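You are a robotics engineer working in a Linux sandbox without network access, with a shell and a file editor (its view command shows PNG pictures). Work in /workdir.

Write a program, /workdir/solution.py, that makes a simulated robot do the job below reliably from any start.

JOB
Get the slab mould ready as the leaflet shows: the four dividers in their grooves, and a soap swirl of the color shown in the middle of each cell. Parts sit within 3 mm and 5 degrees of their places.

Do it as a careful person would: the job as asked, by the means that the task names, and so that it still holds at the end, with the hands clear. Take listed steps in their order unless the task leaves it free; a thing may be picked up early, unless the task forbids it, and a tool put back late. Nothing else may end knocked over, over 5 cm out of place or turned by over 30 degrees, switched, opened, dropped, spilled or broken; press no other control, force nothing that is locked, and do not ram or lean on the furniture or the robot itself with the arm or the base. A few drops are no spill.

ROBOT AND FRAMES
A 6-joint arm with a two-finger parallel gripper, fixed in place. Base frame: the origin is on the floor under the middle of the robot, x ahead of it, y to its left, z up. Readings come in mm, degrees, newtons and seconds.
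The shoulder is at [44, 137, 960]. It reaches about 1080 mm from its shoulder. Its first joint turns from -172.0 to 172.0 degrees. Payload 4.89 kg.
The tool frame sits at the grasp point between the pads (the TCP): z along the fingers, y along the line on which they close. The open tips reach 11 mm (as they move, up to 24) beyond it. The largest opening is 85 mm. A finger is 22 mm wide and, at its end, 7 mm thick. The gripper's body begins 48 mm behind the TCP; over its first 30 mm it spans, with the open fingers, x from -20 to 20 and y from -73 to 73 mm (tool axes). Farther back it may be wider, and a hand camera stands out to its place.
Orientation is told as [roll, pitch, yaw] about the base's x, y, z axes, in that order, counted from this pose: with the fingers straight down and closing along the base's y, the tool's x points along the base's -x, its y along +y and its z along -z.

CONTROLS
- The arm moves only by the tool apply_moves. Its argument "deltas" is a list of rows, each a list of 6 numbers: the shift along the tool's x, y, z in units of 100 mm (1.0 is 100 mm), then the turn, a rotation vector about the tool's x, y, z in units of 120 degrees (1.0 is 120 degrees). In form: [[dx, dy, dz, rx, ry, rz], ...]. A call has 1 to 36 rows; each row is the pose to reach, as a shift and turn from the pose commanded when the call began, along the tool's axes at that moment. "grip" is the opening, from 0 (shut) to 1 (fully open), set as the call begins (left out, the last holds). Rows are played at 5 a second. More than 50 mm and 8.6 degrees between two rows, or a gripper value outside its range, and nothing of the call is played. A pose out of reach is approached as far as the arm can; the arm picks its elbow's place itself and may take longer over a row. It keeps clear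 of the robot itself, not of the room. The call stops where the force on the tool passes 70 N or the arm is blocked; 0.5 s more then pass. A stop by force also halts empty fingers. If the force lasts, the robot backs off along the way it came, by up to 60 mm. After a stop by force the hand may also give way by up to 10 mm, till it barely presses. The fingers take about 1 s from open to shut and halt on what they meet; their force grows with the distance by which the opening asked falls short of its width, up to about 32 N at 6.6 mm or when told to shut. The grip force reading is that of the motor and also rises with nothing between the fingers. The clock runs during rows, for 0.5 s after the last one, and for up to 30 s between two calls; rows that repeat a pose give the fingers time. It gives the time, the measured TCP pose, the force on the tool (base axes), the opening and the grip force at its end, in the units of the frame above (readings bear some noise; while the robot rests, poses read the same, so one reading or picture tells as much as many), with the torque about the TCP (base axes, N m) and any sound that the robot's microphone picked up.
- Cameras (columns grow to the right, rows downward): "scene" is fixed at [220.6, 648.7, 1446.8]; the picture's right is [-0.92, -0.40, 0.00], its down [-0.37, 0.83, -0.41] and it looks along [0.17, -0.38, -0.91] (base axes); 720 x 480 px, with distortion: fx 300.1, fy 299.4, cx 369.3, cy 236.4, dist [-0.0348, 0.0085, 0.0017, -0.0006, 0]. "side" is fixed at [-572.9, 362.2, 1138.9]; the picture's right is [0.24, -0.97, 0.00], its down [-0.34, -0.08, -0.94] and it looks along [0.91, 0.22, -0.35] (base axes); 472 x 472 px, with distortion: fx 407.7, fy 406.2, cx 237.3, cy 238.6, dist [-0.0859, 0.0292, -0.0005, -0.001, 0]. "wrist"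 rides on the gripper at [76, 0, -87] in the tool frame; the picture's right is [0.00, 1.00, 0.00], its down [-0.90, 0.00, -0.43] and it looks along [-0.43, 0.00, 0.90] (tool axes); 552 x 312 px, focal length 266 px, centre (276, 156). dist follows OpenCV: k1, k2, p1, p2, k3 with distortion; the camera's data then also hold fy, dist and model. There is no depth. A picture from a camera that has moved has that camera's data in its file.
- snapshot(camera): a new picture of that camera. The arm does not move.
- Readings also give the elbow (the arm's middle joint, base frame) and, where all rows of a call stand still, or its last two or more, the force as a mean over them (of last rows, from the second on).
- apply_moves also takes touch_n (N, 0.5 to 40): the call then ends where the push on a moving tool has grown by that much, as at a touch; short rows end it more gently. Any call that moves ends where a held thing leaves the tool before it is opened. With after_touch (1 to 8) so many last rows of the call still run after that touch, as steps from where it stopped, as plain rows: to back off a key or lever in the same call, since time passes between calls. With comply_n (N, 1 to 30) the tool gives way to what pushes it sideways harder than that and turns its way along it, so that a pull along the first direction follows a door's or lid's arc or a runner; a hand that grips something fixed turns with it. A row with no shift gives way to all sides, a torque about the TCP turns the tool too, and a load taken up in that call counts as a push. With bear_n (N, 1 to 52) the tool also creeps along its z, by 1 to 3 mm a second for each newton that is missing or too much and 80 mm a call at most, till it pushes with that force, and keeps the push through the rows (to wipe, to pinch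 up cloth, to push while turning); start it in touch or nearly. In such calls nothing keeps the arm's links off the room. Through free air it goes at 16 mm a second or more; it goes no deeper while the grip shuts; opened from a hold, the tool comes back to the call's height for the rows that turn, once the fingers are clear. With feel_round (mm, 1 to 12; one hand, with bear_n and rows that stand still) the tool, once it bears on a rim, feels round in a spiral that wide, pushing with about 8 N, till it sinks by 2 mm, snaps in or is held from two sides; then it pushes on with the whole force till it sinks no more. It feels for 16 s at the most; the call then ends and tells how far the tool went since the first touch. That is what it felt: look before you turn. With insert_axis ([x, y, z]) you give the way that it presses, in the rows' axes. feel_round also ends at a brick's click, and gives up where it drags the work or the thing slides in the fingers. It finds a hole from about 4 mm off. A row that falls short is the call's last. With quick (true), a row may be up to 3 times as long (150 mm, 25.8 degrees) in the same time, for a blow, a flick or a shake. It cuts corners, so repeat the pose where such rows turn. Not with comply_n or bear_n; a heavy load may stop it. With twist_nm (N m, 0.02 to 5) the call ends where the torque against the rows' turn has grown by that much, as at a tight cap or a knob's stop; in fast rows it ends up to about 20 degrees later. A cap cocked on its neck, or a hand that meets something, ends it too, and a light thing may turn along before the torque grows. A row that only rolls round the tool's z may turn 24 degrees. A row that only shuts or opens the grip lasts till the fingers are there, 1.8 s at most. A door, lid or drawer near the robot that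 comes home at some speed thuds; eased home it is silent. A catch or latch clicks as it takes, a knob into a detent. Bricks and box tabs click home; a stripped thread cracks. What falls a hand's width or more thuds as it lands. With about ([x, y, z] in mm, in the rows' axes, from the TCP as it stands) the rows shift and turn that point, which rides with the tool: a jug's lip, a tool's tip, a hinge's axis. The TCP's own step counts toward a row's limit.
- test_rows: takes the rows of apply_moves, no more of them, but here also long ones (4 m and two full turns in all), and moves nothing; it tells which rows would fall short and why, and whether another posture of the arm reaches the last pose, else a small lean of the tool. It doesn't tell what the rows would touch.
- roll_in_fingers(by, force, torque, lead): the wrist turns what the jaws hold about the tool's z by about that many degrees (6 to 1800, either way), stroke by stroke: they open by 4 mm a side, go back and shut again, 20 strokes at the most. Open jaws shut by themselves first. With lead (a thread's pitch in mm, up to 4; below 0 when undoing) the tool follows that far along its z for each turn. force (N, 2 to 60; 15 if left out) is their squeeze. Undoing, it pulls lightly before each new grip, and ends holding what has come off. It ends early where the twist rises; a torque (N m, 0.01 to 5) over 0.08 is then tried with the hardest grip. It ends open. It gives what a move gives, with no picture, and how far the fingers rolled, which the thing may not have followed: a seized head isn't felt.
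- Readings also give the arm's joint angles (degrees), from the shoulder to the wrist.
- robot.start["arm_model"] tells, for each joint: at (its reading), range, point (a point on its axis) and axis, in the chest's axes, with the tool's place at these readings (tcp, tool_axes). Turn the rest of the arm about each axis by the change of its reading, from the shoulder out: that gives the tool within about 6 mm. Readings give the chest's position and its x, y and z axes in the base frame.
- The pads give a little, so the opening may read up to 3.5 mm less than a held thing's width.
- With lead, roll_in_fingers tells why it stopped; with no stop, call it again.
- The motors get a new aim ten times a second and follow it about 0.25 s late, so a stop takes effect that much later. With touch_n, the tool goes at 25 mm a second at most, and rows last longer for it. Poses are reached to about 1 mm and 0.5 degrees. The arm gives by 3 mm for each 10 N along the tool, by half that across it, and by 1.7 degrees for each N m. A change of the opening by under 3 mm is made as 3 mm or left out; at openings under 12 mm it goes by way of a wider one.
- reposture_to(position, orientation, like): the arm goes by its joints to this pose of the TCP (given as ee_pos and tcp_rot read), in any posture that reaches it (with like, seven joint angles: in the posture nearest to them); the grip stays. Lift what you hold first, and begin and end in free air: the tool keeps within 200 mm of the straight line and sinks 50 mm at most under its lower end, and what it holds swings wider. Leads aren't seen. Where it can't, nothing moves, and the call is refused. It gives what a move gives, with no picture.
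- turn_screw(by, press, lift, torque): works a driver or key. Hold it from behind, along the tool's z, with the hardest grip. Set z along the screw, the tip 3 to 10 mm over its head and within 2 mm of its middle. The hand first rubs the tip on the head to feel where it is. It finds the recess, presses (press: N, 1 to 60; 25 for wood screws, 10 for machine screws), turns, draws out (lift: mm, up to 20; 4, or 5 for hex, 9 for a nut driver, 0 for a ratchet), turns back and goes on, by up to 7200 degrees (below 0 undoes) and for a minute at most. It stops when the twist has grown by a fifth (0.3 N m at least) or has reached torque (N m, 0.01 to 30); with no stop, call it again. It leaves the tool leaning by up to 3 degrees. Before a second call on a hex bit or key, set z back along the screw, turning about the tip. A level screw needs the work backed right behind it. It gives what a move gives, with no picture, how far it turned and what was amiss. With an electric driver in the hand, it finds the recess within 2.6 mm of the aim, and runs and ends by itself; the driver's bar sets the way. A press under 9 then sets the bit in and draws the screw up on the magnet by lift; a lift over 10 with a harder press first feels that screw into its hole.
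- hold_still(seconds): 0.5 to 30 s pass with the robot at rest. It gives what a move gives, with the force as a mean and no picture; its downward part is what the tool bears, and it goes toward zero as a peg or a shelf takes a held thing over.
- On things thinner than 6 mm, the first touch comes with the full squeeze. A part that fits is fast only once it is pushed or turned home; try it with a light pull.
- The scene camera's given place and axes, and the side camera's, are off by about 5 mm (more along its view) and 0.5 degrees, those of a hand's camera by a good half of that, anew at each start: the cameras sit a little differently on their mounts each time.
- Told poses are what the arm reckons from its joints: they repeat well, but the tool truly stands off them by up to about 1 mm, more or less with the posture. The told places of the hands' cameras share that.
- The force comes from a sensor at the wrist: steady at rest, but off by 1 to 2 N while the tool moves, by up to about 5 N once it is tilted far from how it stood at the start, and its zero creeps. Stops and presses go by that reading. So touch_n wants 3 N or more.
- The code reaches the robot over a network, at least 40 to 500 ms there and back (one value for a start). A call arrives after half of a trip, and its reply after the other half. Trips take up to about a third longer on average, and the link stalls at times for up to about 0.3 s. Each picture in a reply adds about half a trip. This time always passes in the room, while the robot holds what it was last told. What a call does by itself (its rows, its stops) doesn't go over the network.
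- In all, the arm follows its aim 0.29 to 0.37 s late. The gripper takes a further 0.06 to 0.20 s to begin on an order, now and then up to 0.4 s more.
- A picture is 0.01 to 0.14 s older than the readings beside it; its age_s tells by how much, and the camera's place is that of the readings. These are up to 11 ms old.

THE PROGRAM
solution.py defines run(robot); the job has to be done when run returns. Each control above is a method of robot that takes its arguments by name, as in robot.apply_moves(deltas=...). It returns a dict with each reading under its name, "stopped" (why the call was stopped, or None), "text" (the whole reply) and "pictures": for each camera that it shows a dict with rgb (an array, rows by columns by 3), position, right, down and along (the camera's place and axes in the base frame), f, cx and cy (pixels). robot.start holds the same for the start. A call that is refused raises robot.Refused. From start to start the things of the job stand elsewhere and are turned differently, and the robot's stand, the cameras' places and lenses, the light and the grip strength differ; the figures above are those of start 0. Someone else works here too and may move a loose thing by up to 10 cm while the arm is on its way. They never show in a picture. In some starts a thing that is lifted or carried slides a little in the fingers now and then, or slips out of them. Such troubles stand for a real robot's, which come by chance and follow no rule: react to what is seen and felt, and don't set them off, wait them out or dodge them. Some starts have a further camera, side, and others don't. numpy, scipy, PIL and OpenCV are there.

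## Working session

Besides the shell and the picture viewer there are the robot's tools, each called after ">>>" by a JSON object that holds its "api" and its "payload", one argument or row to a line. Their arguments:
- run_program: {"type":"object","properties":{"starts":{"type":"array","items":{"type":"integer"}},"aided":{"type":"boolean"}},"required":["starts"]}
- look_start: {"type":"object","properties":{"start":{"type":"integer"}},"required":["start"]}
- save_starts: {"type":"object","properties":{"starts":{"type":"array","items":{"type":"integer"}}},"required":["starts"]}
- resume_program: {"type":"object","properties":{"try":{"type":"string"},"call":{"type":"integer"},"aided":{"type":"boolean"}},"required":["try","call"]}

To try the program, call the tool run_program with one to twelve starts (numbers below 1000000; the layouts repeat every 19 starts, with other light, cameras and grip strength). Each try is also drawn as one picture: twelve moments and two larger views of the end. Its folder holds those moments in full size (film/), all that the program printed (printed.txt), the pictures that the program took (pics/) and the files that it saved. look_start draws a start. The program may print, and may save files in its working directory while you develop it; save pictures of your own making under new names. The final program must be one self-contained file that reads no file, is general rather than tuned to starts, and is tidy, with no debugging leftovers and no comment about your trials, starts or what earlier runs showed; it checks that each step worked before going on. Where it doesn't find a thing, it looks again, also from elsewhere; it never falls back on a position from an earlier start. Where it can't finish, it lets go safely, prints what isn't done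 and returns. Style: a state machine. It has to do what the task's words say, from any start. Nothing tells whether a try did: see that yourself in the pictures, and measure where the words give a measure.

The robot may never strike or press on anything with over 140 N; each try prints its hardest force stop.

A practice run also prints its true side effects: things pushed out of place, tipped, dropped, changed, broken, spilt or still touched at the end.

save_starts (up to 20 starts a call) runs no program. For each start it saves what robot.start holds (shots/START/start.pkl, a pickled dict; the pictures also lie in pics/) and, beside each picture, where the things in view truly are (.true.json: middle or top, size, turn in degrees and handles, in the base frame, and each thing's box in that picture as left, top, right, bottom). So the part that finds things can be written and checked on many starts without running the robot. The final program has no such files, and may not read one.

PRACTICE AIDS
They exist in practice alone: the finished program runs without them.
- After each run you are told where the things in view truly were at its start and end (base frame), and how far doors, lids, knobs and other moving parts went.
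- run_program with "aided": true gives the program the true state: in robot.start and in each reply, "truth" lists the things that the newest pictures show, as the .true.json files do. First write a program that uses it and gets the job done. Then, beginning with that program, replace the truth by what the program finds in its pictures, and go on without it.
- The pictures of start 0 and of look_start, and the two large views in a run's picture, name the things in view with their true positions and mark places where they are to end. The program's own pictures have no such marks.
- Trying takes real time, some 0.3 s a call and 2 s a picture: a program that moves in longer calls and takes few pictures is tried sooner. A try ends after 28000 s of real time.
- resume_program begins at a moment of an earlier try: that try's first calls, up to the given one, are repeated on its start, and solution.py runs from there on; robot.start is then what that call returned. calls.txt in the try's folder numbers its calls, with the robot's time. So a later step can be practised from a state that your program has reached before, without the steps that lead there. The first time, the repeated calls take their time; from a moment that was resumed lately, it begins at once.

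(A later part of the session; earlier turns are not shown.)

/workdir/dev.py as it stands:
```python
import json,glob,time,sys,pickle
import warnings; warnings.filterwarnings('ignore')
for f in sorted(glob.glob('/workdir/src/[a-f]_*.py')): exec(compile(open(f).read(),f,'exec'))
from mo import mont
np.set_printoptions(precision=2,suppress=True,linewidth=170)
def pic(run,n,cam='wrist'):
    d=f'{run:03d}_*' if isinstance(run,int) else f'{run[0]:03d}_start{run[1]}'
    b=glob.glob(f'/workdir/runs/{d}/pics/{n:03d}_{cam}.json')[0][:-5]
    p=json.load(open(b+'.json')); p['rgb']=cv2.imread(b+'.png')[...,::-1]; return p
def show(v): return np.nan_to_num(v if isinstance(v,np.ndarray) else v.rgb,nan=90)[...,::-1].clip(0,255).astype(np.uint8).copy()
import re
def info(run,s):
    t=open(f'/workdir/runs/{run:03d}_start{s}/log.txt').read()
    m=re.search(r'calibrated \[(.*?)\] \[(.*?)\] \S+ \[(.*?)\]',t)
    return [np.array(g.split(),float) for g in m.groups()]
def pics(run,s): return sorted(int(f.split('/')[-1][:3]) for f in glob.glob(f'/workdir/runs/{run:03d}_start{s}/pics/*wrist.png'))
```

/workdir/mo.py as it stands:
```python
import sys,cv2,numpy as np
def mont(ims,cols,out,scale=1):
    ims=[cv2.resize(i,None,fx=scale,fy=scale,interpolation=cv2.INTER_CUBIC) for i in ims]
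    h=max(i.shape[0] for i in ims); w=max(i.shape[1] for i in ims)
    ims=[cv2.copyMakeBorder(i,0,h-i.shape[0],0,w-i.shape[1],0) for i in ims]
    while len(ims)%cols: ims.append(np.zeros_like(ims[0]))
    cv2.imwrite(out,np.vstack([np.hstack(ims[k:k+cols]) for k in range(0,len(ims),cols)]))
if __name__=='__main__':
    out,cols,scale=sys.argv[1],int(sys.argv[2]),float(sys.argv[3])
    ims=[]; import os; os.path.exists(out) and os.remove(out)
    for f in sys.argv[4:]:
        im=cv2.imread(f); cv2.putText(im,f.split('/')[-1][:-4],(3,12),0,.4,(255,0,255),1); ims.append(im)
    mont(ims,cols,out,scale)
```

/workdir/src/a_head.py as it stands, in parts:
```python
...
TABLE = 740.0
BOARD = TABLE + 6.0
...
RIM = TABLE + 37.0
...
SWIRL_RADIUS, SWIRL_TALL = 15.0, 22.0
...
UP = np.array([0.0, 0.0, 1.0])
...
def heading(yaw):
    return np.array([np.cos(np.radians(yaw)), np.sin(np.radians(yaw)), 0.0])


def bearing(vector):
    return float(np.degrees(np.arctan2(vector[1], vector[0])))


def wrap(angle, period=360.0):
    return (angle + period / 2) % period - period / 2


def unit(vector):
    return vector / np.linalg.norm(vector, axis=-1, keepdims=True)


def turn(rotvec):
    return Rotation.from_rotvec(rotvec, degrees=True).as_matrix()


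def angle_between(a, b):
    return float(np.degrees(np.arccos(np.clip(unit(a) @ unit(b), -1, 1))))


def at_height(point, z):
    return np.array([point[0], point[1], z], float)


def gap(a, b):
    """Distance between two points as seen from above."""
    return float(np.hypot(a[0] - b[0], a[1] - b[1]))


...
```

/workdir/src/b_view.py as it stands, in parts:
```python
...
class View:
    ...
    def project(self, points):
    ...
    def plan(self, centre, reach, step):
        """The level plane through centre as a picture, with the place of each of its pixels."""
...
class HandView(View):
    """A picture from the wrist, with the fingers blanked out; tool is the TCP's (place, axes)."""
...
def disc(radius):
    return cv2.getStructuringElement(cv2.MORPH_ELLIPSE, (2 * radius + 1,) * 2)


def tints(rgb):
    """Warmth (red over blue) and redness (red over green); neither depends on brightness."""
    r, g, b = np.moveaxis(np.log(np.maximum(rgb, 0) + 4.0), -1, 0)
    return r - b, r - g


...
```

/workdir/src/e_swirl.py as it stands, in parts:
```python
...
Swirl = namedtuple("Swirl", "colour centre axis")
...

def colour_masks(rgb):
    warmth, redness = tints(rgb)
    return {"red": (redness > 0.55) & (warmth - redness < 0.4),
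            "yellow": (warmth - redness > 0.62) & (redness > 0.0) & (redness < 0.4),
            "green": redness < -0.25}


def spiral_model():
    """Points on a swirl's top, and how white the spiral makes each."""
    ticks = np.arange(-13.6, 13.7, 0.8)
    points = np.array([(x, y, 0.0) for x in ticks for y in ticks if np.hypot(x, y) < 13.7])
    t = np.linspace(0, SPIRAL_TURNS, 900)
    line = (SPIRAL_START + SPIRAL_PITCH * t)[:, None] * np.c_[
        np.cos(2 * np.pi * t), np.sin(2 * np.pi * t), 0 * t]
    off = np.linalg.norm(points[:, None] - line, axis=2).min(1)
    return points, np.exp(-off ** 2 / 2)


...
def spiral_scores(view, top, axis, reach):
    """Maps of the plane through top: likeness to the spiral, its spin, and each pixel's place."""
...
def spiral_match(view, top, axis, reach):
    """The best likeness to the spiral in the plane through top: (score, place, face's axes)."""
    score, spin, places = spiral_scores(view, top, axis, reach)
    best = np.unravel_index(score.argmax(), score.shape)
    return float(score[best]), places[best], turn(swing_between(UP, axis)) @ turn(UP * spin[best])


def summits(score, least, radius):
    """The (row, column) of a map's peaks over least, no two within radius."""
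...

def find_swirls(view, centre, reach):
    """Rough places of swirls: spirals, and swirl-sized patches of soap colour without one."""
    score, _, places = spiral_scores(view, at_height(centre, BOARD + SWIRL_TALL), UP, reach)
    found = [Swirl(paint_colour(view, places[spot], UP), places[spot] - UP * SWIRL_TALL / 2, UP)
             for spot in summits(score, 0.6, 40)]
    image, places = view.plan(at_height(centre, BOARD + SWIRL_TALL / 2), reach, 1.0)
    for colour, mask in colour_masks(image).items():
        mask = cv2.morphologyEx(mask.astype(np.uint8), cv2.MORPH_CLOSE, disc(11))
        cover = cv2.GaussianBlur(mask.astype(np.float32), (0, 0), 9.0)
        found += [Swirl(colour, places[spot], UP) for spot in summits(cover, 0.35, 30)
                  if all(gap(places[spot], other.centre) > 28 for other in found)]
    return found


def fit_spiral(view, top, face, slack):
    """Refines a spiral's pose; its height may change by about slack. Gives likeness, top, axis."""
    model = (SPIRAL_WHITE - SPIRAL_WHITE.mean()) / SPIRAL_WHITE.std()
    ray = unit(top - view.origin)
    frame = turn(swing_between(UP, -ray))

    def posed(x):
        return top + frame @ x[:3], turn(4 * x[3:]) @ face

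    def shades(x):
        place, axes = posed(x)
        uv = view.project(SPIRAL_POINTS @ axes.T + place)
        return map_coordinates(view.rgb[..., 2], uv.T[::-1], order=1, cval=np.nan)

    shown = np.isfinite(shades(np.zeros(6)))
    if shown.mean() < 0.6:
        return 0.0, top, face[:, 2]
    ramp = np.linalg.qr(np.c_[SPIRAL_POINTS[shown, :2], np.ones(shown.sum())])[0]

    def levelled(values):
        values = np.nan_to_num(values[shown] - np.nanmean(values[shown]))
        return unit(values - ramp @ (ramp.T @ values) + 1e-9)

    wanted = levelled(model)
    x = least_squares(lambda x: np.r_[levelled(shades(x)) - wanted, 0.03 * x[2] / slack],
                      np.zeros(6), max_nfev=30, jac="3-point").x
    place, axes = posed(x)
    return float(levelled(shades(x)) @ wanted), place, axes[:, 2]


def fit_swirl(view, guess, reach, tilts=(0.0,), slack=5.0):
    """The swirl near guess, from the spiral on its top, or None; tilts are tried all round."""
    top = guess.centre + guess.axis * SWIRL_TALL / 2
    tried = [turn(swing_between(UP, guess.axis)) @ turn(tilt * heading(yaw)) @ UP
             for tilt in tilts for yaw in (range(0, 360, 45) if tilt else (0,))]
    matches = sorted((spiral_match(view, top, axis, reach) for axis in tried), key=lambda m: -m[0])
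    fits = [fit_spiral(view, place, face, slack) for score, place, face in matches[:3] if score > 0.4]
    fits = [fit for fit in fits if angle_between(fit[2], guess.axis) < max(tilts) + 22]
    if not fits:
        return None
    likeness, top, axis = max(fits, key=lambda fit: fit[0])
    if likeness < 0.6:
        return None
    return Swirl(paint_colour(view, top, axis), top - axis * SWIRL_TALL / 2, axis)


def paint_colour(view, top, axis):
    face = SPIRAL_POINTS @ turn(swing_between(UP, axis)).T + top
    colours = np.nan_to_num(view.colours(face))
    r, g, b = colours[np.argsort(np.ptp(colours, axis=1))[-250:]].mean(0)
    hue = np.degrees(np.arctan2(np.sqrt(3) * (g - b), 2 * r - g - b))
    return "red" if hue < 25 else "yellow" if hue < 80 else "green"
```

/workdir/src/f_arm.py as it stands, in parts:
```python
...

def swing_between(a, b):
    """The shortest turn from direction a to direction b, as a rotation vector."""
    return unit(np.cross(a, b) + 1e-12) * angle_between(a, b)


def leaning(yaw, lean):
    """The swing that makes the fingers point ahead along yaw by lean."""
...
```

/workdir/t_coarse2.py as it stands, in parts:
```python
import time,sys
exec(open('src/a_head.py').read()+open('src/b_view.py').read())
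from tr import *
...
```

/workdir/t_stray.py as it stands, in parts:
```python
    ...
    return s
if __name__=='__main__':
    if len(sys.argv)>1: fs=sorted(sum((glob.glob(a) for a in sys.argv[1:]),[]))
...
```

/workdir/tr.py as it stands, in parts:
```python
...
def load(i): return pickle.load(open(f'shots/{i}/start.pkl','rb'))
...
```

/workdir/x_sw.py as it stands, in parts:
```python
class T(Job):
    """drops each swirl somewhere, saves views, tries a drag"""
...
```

View /workdir/v/a.png

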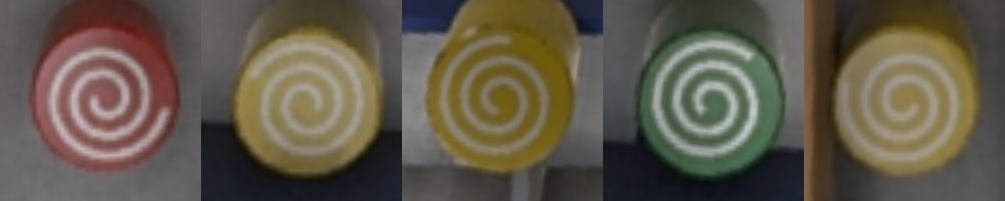

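```bash
cd /workdir; export OMP_NUM_THREADS=1; python3 - <<'E'
p='src/f_arm.py'; s=open(p).read()
old='''def swing_between(a, b):
    """The shortest turn from direction a to direction b, as a rotation vector."""
    return unit(np.cross(a, b) + 1e-12) * angle_between(a, b)


'''
s=s.replace(old,''); open(p,'w').write(s)
p='src/a_head.py'; s=open(p).read()
s=s.replace('''def at_height(''','''def swing_between(a, b):
    """The shortest turn from direction a to direction b, as a rotation vector."""
    return unit(np.cross(a, b) + (1e-12, 0.0, 0.0)) * angle_between(a, b)


def at_height(''',1); open(p,'w').write(s)
p='src/e_swirl.py'; s=open(p).read()
a=s.index('def fit_swirl('); b=s.index('def paint_colour')
s=s[:a]+'''def fit_swirl(view, guess, reach, tilts=(0.0,), slack=5.0):
    """The swirl near guess, from the spiral on its nearer end, or None; tilts are tried all round.

    The spiral runs through the soap, so it looks mirrored on the lower end."""
    end = np.sign(guess.axis @ (view.origin - guess.centre)) * SWIRL_TALL / 2
    tried = [turn(swing_between(UP, guess.axis)) @ turn(tilt * heading(yaw)) @ UP
             for tilt in tilts for yaw in (range(0, 360, 45) if tilt else (0,))]
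    matches = sorted((spiral_match(view, guess.centre + end * guess.axis, axis, reach) for axis in tried),
                     key=lambda match: -match[0])
    fits = [fit_spiral(view, place, face, slack) for score, place, face in matches[:3] if score > 0.4]
    fits = [fit for fit in fits if angle_between(fit[2], guess.axis) < max(tilts) + 22]
    if not fits:
        return None
    likeness, top, axis = max(fits, key=lambda fit: fit[0])
    if likeness < 0.6:
        return None
    return Swirl(paint_colour(view, top, axis), top - end * axis, axis)


'''+s[b:]
s=s.rstrip()+'''


def swirl_rims(centre, axis):
    ring = SWIRL_RADIUS * np.array([heading(yaw) for yaw in range(0, 360, 12)])
    rims = np.r_[ring + SWIRL_TALL / 2 * UP, ring - SWIRL_TALL / 2 * UP]
    return centre + rims @ turn(swing_between(UP, axis)).T


def locate_swirl(views, rough):
    """A swirl that lies in any way near rough, from its outline in several views, or None."""
    masks = [cv2.morphologyEx(colour_masks(view.rgb)[rough.colour].astype(np.uint8), cv2.MORPH_CLOSE, disc(5))
             for view in views]
    ticks = np.arange(-46.0, 47.0, 2.0)
    places = np.stack(np.meshgrid(ticks + rough.centre[0], ticks + rough.centre[1],
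                                  np.arange(TABLE + 11.0, RIM + 38.0, 3.0)), -1).reshape(-1, 3)
    cover = np.mean([map_coordinates(cv2.GaussianBlur(mask.astype(np.float32), (0, 0), 10.0),
                                     view.project(places).T[::-1], order=1) for view, mask in zip(views, masks)], 0)
    if cover.max() < 0.35:
        return None
    centre = places[np.argmax(cover - 0.006 * np.linalg.norm((places - rough.centre)[:, :2], axis=1))]

    ways = np.array([heading(yaw)[:2] for yaw in range(0, 360, 10)]).T
    outlines = []
    for view, mask in zip(views, masks):
        pixels = np.argwhere(mask)[:, ::-1]
        near = 20.0 * view.focal[0] / ((centre - view.origin) @ view.axes[:, 2])
        pixels = pixels[np.linalg.norm(pixels - view.project(centre), axis=1) < 1.15 * near]
        if len(pixels) > 150:
            outlines.append((view, (pixels @ ways).max(0) + 0.5))
    if len(outlines) < 2:
        return None

    def misfits(x, start):
        rims = swirl_rims(x[:3], turn(3 * x[3:]) @ start)
        over = np.concatenate([seen - (view.project(rims) @ ways).max(0) for view, seen in outlines])
        return np.r_[np.where(over > 0, over, 0.5 * over), 0.01 * x[3:]]

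    starts = [UP] + [unit(heading(yaw) + 0.3 * UP) for yaw in range(0, 360, 60)]
    fit, start = min(((least_squares(misfits, np.r_[centre, 0, 0, 0], args=(start,), loss="cauchy", f_scale=0.7,
                                     max_nfev=40), start) for start in starts), key=lambda f: f[0].cost)
    centre, axis = fit.x[:3], turn(3 * fit.x[3:]) @ start

    def likeness(axis):
        """How well the spirals on the ends bear out this way up."""
        facing = [unit(view.origin - centre) @ axis for view in views]
        return sum(spiral_match(view, centre + np.sign(f) * SWIRL_TALL / 2 * axis, axis, 3.0)[0] ** 2
                   for view, f in zip(views, facing) if abs(f) > 0.2)

    locate_swirl.l = likeness(axis), likeness(-axis), fit.cost / len(outlines)  #DBG
    return Swirl(rough.colour, centre, max((axis, -axis), key=likeness))
'''
open(p,'w').write(s)
E
cat > t_sw.py <<'E'
from dev import *
from multiprocessing import Pool
def one(f):
    r=pickle.load(open(f,'rb')); t=r['truth']; c=np.array(t['centre'])
    views=[HandView(p,r['mount'],r['balance'],0,4) for p in r['far']]
    t0=time.time(); s=locate_swirl(views,Swirl(t['name'].split()[0],c+[9,-8,0],UP))
    if s is None: return f+' None'
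    return f"{f[5:-4].replace('start','')} {s.colour[0]} z{c[2]:.0f} err {(s.centre-c).round(1)} tilt {angle_between(s.axis,UP):.0f}/{t['tilt']} dyaw {wrap(bearing(s.axis)-t['yaw'],90):.0f} {np.round(locate_swirl.l,2)}"
if __name__=='__main__':
    with Pool(2) as P:
        for s in P.map(one,sorted(glob.glob(sys.argv[1] if len(sys.argv)>1 else 'runs/014_start*/sw*.pkl'))): print(s)
E
time python3 t_sw.py
```

```text
runs/014_start1/sw00.pkl None
014_1/sw01 r z766 err [ 0.3  0.6 -0.5] tilt 90/90 dyaw 0 [ 0.25  0.56 13.26]
014_1/sw02 r z766 err [ 0.7 -0.2  0.7] tilt 94/90 dyaw -0 [0.35 0.24 9.97]
014_1/sw03 y z761 err [ 0.5 -0.4 -0.4] tilt 90/90 dyaw 0 [0.97 0.4  5.27]
014_1/sw04 y z766 err [ 1.6 -0.   1.7] tilt 97/90 dyaw 2 [0.1  0.1  9.79]
014_1/sw05 g z751 err [ 0.2 -0.4 -0.1] tilt 0/0 dyaw -15 [3.4  1.   4.68]
014_1/sw06 y z766 err [-0.1 -0.9 -0.5] tilt 93/90 dyaw -2 [ 0.18  0.34 12.03]
014_1/sw07 g z757 err [ 0.3  0.7 -1.9] tilt 0/0 dyaw -44 [ 3.33  0.98 10.41]
014_1/sw08 g z761 err [ 0.7 -0.4 -2.2] tilt 90/90 dyaw 2 [1.02 0.57 9.96]
014_2/sw00 r z792 err [-0.9  0.2  0.2] tilt 90/90 dyaw 0 [0.49 1.45 5.35]
014_2/sw01 r z768 err [ 0.2 -0.1 -1.4] tilt 31/34 dyaw -33 [3.16 1.02 4.82]
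014_2/sw02 y z751 err [ 1.4 -2.4  6.8] tilt 155/0 dyaw -23 [ 0.18  0.35 14.85]
014_2/sw03 r z757 err [-0.4  0.3 -1.2] tilt 0/0 dyaw 2 [ 3.29  1.01 11.18]
014_2/sw04 y z802 err [-1.   0.3 -1.8] tilt 0/0 dyaw -10 [3.27 1.04 8.14]
014_2/sw05 g z756 err [-1.3  0.7 -1.8] tilt 18/25 dyaw -12 [3.01 1.21 3.54]
014_2/sw06 g z762 err [-0.7 -5.  11.9] tilt 146/0 dyaw 18 [ 0.09  0.14 22.01]
014_2/sw07 y z757 err [-0.2  0.2 -0.7] tilt 0/0 dyaw -25 [3.44 0.94 1.48]
014_2/sw08 g z766 err [-0.5 -0.6  0.1] tilt 92/90 dyaw 2 [0.32 0.48 8.85]
014_5/sw00 r z788 err [-0.4  0.3 -1.3] tilt 0/0 dyaw -31 [3.35 0.99 6.59]
014_5/sw01 y z757 err [-2.7  0.7 -0.2] tilt 50/32 dyaw -5 [0.98 0.7  9.58]
014_5/sw02 r z762 err [-0.9  0.9 -2.4] tilt 0/0 dyaw -6 [ 3.35  1.02 13.65]
014_5/sw03 g z751 err [-0.9  0.6 -0.4] tilt 0/0 dyaw 33 [3.53 1.   4.76]
014_5/sw04 y z757 err [-1.  -0.1 -1. ] tilt 0/0 dyaw -11 [3.33 0.96 5.35]
014_5/sw05 r z762 err [ 0.2 -0.   1. ] tilt 0/0 dyaw -39 [ 3.37  0.94 12.88]
014_5/sw06 y z766 err [ 0.4  0.7 -0.5] tilt 90/90 dyaw 2 [ 0.35  0.19 13.31]
014_5/sw07 g z757 err [-0.2  0.2 -2.7] tilt 0/0 dyaw -44 [3.19 0.95 9.63]
014_5/sw08 g z802 err [-1.2  0.2  0.6] tilt 0/0 dyaw 32 [ 3.28  0.98 16.91]
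014_9/sw00 r z751 err [ 0.5 -0.2 -0.5] tilt 177/180 dyaw -36 [1.03 3.09 9.77]
runs/014_start9/sw01.pkl None
014_9/sw02 r z784 err [0.5 1.  1.9] tilt 0/0 dyaw 38 [ 3.29  0.97 13.08]
014_9/sw03 g z755 err [ 0.5 -0.6 -0.3] tilt 17/22 dyaw -45 [3.16 1.22 3.35]
014_9/sw04 y z766 err [-1.   0.8  1.2] tilt 96/90 dyaw 1 [ 0.15  0.12 10.36]
014_9/sw05 g z766 err [ 1.5 -5.6 12.4] tilt 35/90 dyaw -31 [ 0.11  0.09 14.4 ]
014_9/sw06 r z766 err [ 1.2 -0.6  0. ] tilt 86/90 dyaw 0 [ 0.43  0.3  12.16]
014_9/sw07 y z757 err [ 1.4 -0.4 -0.5] tilt 0/0 dyaw 7 [3.23 0.95 2.25]
014_9/sw08 g z762 err [1.1 8.5 7.8] tilt 66/0 dyaw -38 [ 0.71  0.42 15.  ]
real	0m7.665s
user	0m13.295s
sys	0m0.157s
```

```bash
cd /workdir; cat > t2.py <<'E'
from dev import *
H=np.zeros((600,900,3),np.float32)
def put(rgb,col,w):
    wa,re=tints(rgb); ok=np.isfinite(wa)&(rgb[...,1]>25)
    x=((wa-re)[ok]*250+330).astype(int).clip(0,899); y=(420-re[ok]*300).astype(int).clip(0,599)
    h=np.zeros((600,900)); np.add.at(h,(y,x),w); return h
hs={k:np.zeros((600,900)) for k in ('red','yellow','green','bg')}
for f in sorted(glob.glob('runs/014_start*/sw*.pkl')):
    r=pickle.load(open(f,'rb'))
    for p in r['far']:
        v=HandView(p,r['mount'],r['balance'],0,4); im=cv2.blur(v.rgb,(5,5))
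        bg=np.ones(im.shape[:2],np.uint8)
        for t in r['all']:
            if 'soap' in t['name']:
                c=np.array(t['centre']); u=v.project(c); k=v.focal[0]/((c-v.origin)@v.axes[:,2])
                if k<=0: continue
                cv2.circle(bg,tuple(u.astype(int).tolist()),int(24*k),0,-1)
                if t is r['truth'] or t==r['truth']:
                    m=np.zeros_like(bg); cv2.circle(m,tuple(u.astype(int).tolist()),int(11*k),1,-1)
                    hs[t['name'].split()[0]]+=put(im[m>0],0,1)
        m=np.zeros_like(bg); u=v.project(np.array(r['truth']['centre'])); cv2.circle(m,tuple(u.astype(int).tolist()),90,1,-1)
        hs['bg']+=put(im[(bg>0)&(m>0)],0,1)
for k,col in (('bg',(200,200,200)),('red',(0,0,255)),('yellow',(0,255,255)),('green',(0,255,0))):
    H=np.maximum(H,np.clip(np.log1p(cv2.blur(hs[k],(3,3))*(1 if k=='bg' else 4))/4,0,1)[...,None]*np.array(col))
H=H.astype(np.uint8)
for a in np.arange(-1.2,2.2,.2): cv2.line(H,(int(330+250*a),0),(int(330+250*a),599),(90,60,0)); cv2.putText(H,f'{a:.1f}',(int(330+250*a),595),0,.35,(255,255,255))
for a in np.arange(-.6,1.4,.2): cv2.line(H,(0,int(420-300*a)),(899,int(420-300*a)),(90,60,0)); cv2.putText(H,f'{a:.1f}',(0,int(420-300*a)),0,.35,(255,255,255))
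cv2.imwrite('v/a.png',H)
E
python3 t2.py
```

```text
(no output)
```

View /workdir/v/a.png

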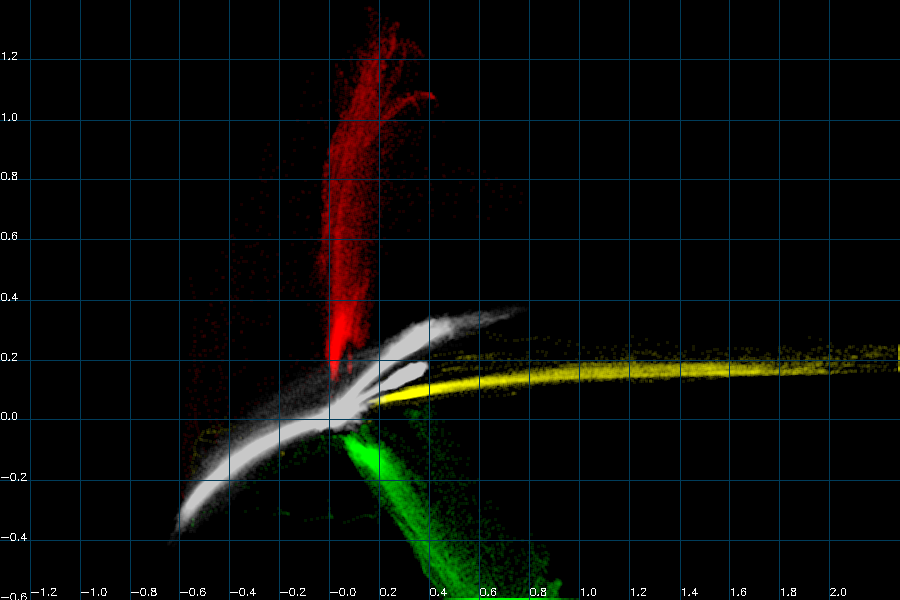

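```bash
cd /workdir; export OMP_NUM_THREADS=1; python3 - <<'E'
p='src/e_swirl.py'; s=open(p).read()
a=s.index('def colour_masks'); b=s.index('def spiral_model')
s=s[:a]+'''def colour_masks(rgb):
    """Where a picture shows soap of each colour, glare and white spiral included."""
    warmth, redness = tints(cv2.blur(rgb, (5, 5)))
    yellowness = warmth - redness
    masks = {"red": redness > 0.17 + 1.2 * np.abs(yellowness),
             "yellow": (yellowness > 0.22) & (redness > 0.0) & (redness < 0.31 * yellowness),
             "green": (redness < -0.08) & (yellowness > 0.03)}
    return {colour: cv2.morphologyEx(cv2.erode(mask.astype(np.uint8), disc(1)), cv2.MORPH_CLOSE, disc(3))
            for colour, mask in masks.items()}


'''+s[b:]
s=s.replace('''    masks = [cv2.morphologyEx(colour_masks(view.rgb)[rough.colour].astype(np.uint8), cv2.MORPH_CLOSE, disc(5))
             for view in views]
''','''    masks = [colour_masks(view.rgb)[rough.colour] for view in views]
''')
open(p,'w').write(s)
E
python3 t_sw.py
```

```text
014_1/sw00 r z762 err [ 0.3 -0.5  0.4] tilt 0/0 dyaw -37 [ 3.4   1.01 11.68]
014_1/sw01 r z766 err [-0.2  0.2  0. ] tilt 85/90 dyaw 2 [ 0.21  0.19 13.42]
014_1/sw02 r z766 err [ 0.9 -0.3  2.1] tilt 87/90 dyaw -2 [0.19 0.15 9.62]
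014_1/sw03 y z761 err [ 0.8 -0.4  0.6] tilt 88/90 dyaw -1 [0.78 0.43 8.45]
014_1/sw04 y z766 err [0.2 0.5 3.2] tilt 84/90 dyaw -0 [ 0.16  0.1  10.48]
014_1/sw05 g z751 err [ 0.5 -0.3  0.7] tilt 0/0 dyaw -15 [3.38 0.99 1.87]
014_1/sw06 y z766 err [-0.1 -0.7  0.2] tilt 94/90 dyaw -2 [ 0.26  0.17 11.83]
014_1/sw07 g z757 err [ 0.3  1.  -2.9] tilt 0/0 dyaw -44 [3.36 0.97 9.76]
014_1/sw08 g z761 err [ 0.7 -0.5 -2.8] tilt 91/90 dyaw 2 [ 0.54  1.02 10.99]
014_2/sw00 r z792 err [-0.6  0.2  0.3] tilt 91/90 dyaw 0 [0.57 1.39 4.61]
014_2/sw01 r z768 err [ 0.1  0.4 -0.1] tilt 137/34 dyaw 10 [0.12 0.13 8.28]
014_2/sw02 y z751 err [-0.2  0.6  1.1] tilt 0/0 dyaw -18 [3.41 0.92 7.56]
014_2/sw03 r z757 err [-0.6  0.4 -3.3] tilt 0/0 dyaw 2 [ 3.39  0.98 11.93]
014_2/sw04 y z802 err [-1.   0.4 -1.4] tilt 0/0 dyaw -10 [3.15 1.04 5.3 ]
014_2/sw05 g z756 err [-1.6  0.8 -0.8] tilt 21/25 dyaw -10 [3.22 1.21 3.37]
014_2/sw06 g z762 err [-0.4 -0.1 -0.1] tilt 0/0 dyaw 30 [ 3.4   1.01 11.84]
014_2/sw07 y z757 err [-0.2  0.1 -0.6] tilt 0/0 dyaw -25 [3.42 0.94 3.85]
014_2/sw08 g z766 err [-0.6 -0.7  1.3] tilt 96/90 dyaw 3 [0.22 0.24 7.86]
014_5/sw00 r z788 err [-0.4  0.   0.3] tilt 0/0 dyaw -31 [3.39 0.99 3.53]
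014_5/sw01 y z757 err [-1.4 -0.2 -1. ] tilt 38/32 dyaw -7 [2.   0.87 7.28]
014_5/sw02 r z762 err [-0.5  0.6  0.2] tilt 0/0 dyaw -6 [ 3.42  1.03 10.16]
014_5/sw03 g z751 err [-0.8  0.4  0.8] tilt 0/0 dyaw 33 [3.25 1.01 2.2 ]
014_5/sw04 y z757 err [-0.9 -0.1 -0.9] tilt 0/0 dyaw -11 [3.32 0.97 5.91]
014_5/sw05 r z762 err [0.1 0.1 2.9] tilt 0/0 dyaw -39 [3.48 0.94 9.56]
014_5/sw06 y z766 err [0.2 0.6 0.8] tilt 86/90 dyaw 2 [ 0.27  0.15 12.7 ]
014_5/sw07 g z757 err [ 0.1  0.1 -3.6] tilt 0/0 dyaw -44 [3.41 0.92 9.05]
014_5/sw08 g z802 err [-0.3 -0.3 -0.5] tilt 0/0 dyaw 32 [3.48 0.97 3.36]
014_9/sw00 r z751 err [ 0.7 -0.3  0.5] tilt 180/180 dyaw -10 [1.03 3.37 2.88]
014_9/sw01 y z762 err [1.  0.9 1.1] tilt 180/180 dyaw -26 [ 1.04  3.27 10.48]
014_9/sw02 r z784 err [0.1 0.9 1.4] tilt 0/0 dyaw 38 [ 3.41  0.99 11.71]
014_9/sw03 g z755 err [ 0.2 -0.5  0.6] tilt 19/22 dyaw -36 [3.22 1.15 2.78]
014_9/sw04 y z766 err [-0.7  0.6  1.7] tilt 94/90 dyaw 0 [0.12 0.13 8.86]
014_9/sw05 g z766 err [ 2.1 -0.8  1.9] tilt 87/90 dyaw 0 [0.17 0.14 9.58]
014_9/sw06 r z766 err [0.7 0.1 0.8] tilt 90/90 dyaw -1 [ 0.58  0.23 11.64]
014_9/sw07 y z757 err [ 1.6 -0.4  0.7] tilt 0/0 dyaw 7 [3.37 0.96 4.07]
014_9/sw08 g z762 err [1.1 0.9 1.1] tilt 0/0 dyaw -42 [ 3.42  0.97 10.74]
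```

```bash
cd /workdir; export OMP_NUM_THREADS=1; python3 - <<'E'
p='src/e_swirl.py'; s=open(p).read()
a=s.index('    def misfits(x, start):'); b=s.index('    locate_swirl.l =')
s=s[:a]+'''    def misfits(x, start):
        rims = swirl_rims(x[:3], turn(3 * x[3:]) @ start)
        over = np.concatenate([seen - (view.project(rims) @ ways).max(0) for view, seen in outlines])
        return np.r_[np.where(over > 0, over, 0.5 * over), 0.01 * x[3:]]

    def likeness(centre, axis):
        """How well the spirals on the ends bear out a pose."""
        facing = [unit(view.origin - centre) @ axis for view in views]
        return sum(spiral_match(view, centre + np.sign(f) * SWIRL_TALL / 2 * axis, axis, 3.0)[0] ** 2
                   for view, f in zip(views, facing) if abs(f) > 0.2)

    fits = []
    for start in [UP] + [unit(heading(yaw) + (0.2 if yaw % 60 else 1.3) * UP) for yaw in range(0, 360, 30)]:
        fit = least_squares(misfits, np.r_[centre, 0, 0, 0], args=(start,), loss="cauchy", f_scale=0.7, max_nfev=40)
        axis = turn(3 * fit.x[3:]) @ start
        fits += [(fit.cost / len(outlines) - 2 * likeness(fit.x[:3], way), Swirl(rough.colour, fit.x[:3], way))
                 for way in (axis, -axis)]
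    swirl = min(fits, key=lambda fit: fit[0])[1]
    squarest = max(views, key=lambda view: abs(unit(view.origin - swirl.centre) @ swirl.axis))
    return (abs(swirl.axis[2]) > 0.5 and fit_swirl(squarest, swirl, 4.0, slack=3.0)) or swirl
'''
s=s.replace("    if likeness < 0.6:\n","    fit_swirl.l=likeness  #DBG\n    if likeness < 0.6:\n")
a=s.index('def find_swirls'); b=s.index('def fit_spiral')
s=s[:a]+'''def find_swirls(view, centre, reach, known=()):
    """Rough places of swirls other than the known: spirals, and patches of soap colour without one."""
    score, _, places = spiral_scores(view, at_height(centre, BOARD + SWIRL_TALL), UP, reach)
    found = [Swirl(paint_colour(view, places[spot], UP), places[spot] - UP * SWIRL_TALL / 2, UP)
             for spot in summits(score, 0.6, 40)]
    found = [swirl for swirl in found if all(gap(swirl.centre, other.centre) > 15 for other in known)]
    places = view.plan(at_height(centre, BOARD + SWIRL_TALL / 2), reach, 1.0)[1]
    uv = view.project(places).astype(np.float32)
    for colour, mask in colour_masks(view.rgb).items():
        for swirl in [*found, *known]:
            outline = cv2.convexHull(view.project(swirl_rims(swirl.centre, swirl.axis)).astype(np.int32))
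            cv2.fillPoly(mask, [outline], 0)
            cv2.polylines(mask, [outline], True, 0, 7)
        patches = cv2.remap(mask.astype(np.float32), uv[..., 0], uv[..., 1], cv2.INTER_LINEAR)
        found += [Swirl(colour, places[spot], UP)
                  for spot in summits(cv2.GaussianBlur(patches, (0, 0), 9.0), 0.33, 32)]
    return found


'''+s[b:]
# move swirl_rims up
a=s.index('def swirl_rims'); b=s.index('def locate_swirl')
rims=s[a:b]; s=s[:a]+s[b:]
s=s.replace('def colour_masks',rims+'def colour_masks',1)
open(p,'w').write(s)
E
sed -i 's/ {np.round(locate_swirl.l,2)}/ {fit_swirl.l:.2f}/; s/t0=time.time(); s=/fit_swirl.l=0; s=/' t_sw.py; time python3 t_sw.py
cat > t2.py <<'E'
from dev import *
for f in ['9/sw00','9/sw01']:
    r=pickle.load(open('runs/014_start'+f+'.pkl','rb'))
    views=[HandView(p,r['mount'],r['balance'],0,4) for p in r['far']]
    c=np.array(r['truth']['centre'])
    for v in views:
        fit_swirl.l=0; s=fit_swirl(v,Swirl(None,c,UP),20,(0,22)); print(f,round(fit_swirl.l,2),end=' ')
E
python3 t2.py
```

```text
014_1/sw00 r z762 err [ 0.8 -0.6 -0.8] tilt 1/0 dyaw 28 0.95
014_1/sw01 r z766 err [-0.2 -0.1 -0. ] tilt 87/90 dyaw 1 0.00
014_1/sw02 r z766 err [ 0.9 -0.3  2. ] tilt 87/90 dyaw -2 0.00
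014_1/sw03 y z761 err [ 0.8 -0.4  0.6] tilt 88/90 dyaw -1 0.00
014_1/sw04 y z766 err [0.2 0.5 3.2] tilt 84/90 dyaw -0 0.00
014_1/sw05 g z751 err [-0. -0. -1.] tilt 1/0 dyaw -20 0.95
014_1/sw06 y z766 err [-0.1 -0.6  0.2] tilt 94/90 dyaw -1 0.00
014_1/sw07 g z757 err [ 0.   0.3 -1. ] tilt 0/0 dyaw 34 0.96
014_1/sw08 g z761 err [ 0.7 -0.4 -2.8] tilt 90/90 dyaw 2 0.00
014_2/sw00 r z792 err [-0.6  0.2  0.3] tilt 91/90 dyaw 0 0.00
014_2/sw01 r z768 err [ 0.4  0.1 -0.3] tilt 36/34 dyaw -31 0.97
014_2/sw02 y z751 err [-0.3  0.5 -0.8] tilt 1/0 dyaw 36 0.95
014_2/sw03 r z757 err [-0.3  0.3 -0.2] tilt 0/0 dyaw -2 0.97
014_2/sw04 y z802 err [-0.8  0.4 -0.9] tilt 0/0 dyaw -43 0.97
014_2/sw05 g z756 err [-0.2  1.5 -0.4] tilt 26/25 dyaw -3 0.97
014_2/sw06 g z762 err [ 0.1 -0.1 -0.5] tilt 0/0 dyaw 12 0.94
014_2/sw07 y z757 err [-0.  -0.3 -1.4] tilt 1/0 dyaw -33 0.98
014_2/sw08 g z766 err [-0.6 -0.7  1.3] tilt 96/90 dyaw 3 0.00
014_5/sw00 r z788 err [-0.1  0.5 -1.2] tilt 0/0 dyaw -11 0.96
014_5/sw01 y z757 err [-1.4  0.1 -1.4] tilt 31/32 dyaw -9 0.98
014_5/sw02 r z762 err [-0.8  0.6 -0.4] tilt 1/0 dyaw -5 0.95
014_5/sw03 g z751 err [-1.3  1.   0.2] tilt 2/0 dyaw 11 0.97
014_5/sw04 y z757 err [-0.6  0.  -1.7] tilt 0/0 dyaw -31 0.98
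014_5/sw05 r z762 err [-0.3  0.1 -0.6] tilt 0/0 dyaw -7 0.97
014_5/sw06 y z766 err [0.5 0.4 1.2] tilt 82/90 dyaw 2 0.00
014_5/sw07 g z757 err [-0.7  0.4 -1.4] tilt 0/0 dyaw 33 0.96
014_5/sw08 g z802 err [-0.5 -0.5 -0.4] tilt 1/0 dyaw 36 0.94
014_9/sw00 r z751 err [ 1.1 -0.1 -0.4] tilt 179/180 dyaw -5 0.95
014_9/sw01 y z762 err [1.1 0.5 0. ] tilt 179/180 dyaw -39 0.96
014_9/sw02 r z784 err [ 0.9  0.3 -0.2] tilt 0/0 dyaw 18 0.94
014_9/sw03 g z755 err [ 1.1 -0.5  0.2] tilt 22/22 dyaw 45 0.96
014_9/sw04 y z766 err [-0.7  0.6  1.7] tilt 94/90 dyaw -0 0.00
014_9/sw05 g z766 err [ 2.1 -0.8  1.9] tilt 87/90 dyaw 0 0.00
014_9/sw06 r z766 err [0.7 0.1 0.7] tilt 90/90 dyaw -1 0.00
014_9/sw07 y z757 err [ 1.6 -0.5 -0.4] tilt 0/0 dyaw -26 0.98
014_9/sw08 g z762 err [ 1.1  0.5 -0.3] tilt 0/0 dyaw -24 0.94
9/sw00 0.74 9/sw00 0.55 9/sw00 0.68 9/sw00 0.7 9/sw01 0.66 9/sw01 0.6 9/sw01 0.69 9/sw01 0.46 
real	0m12.525s
user	0m22.446s
sys	0m0.109s
```

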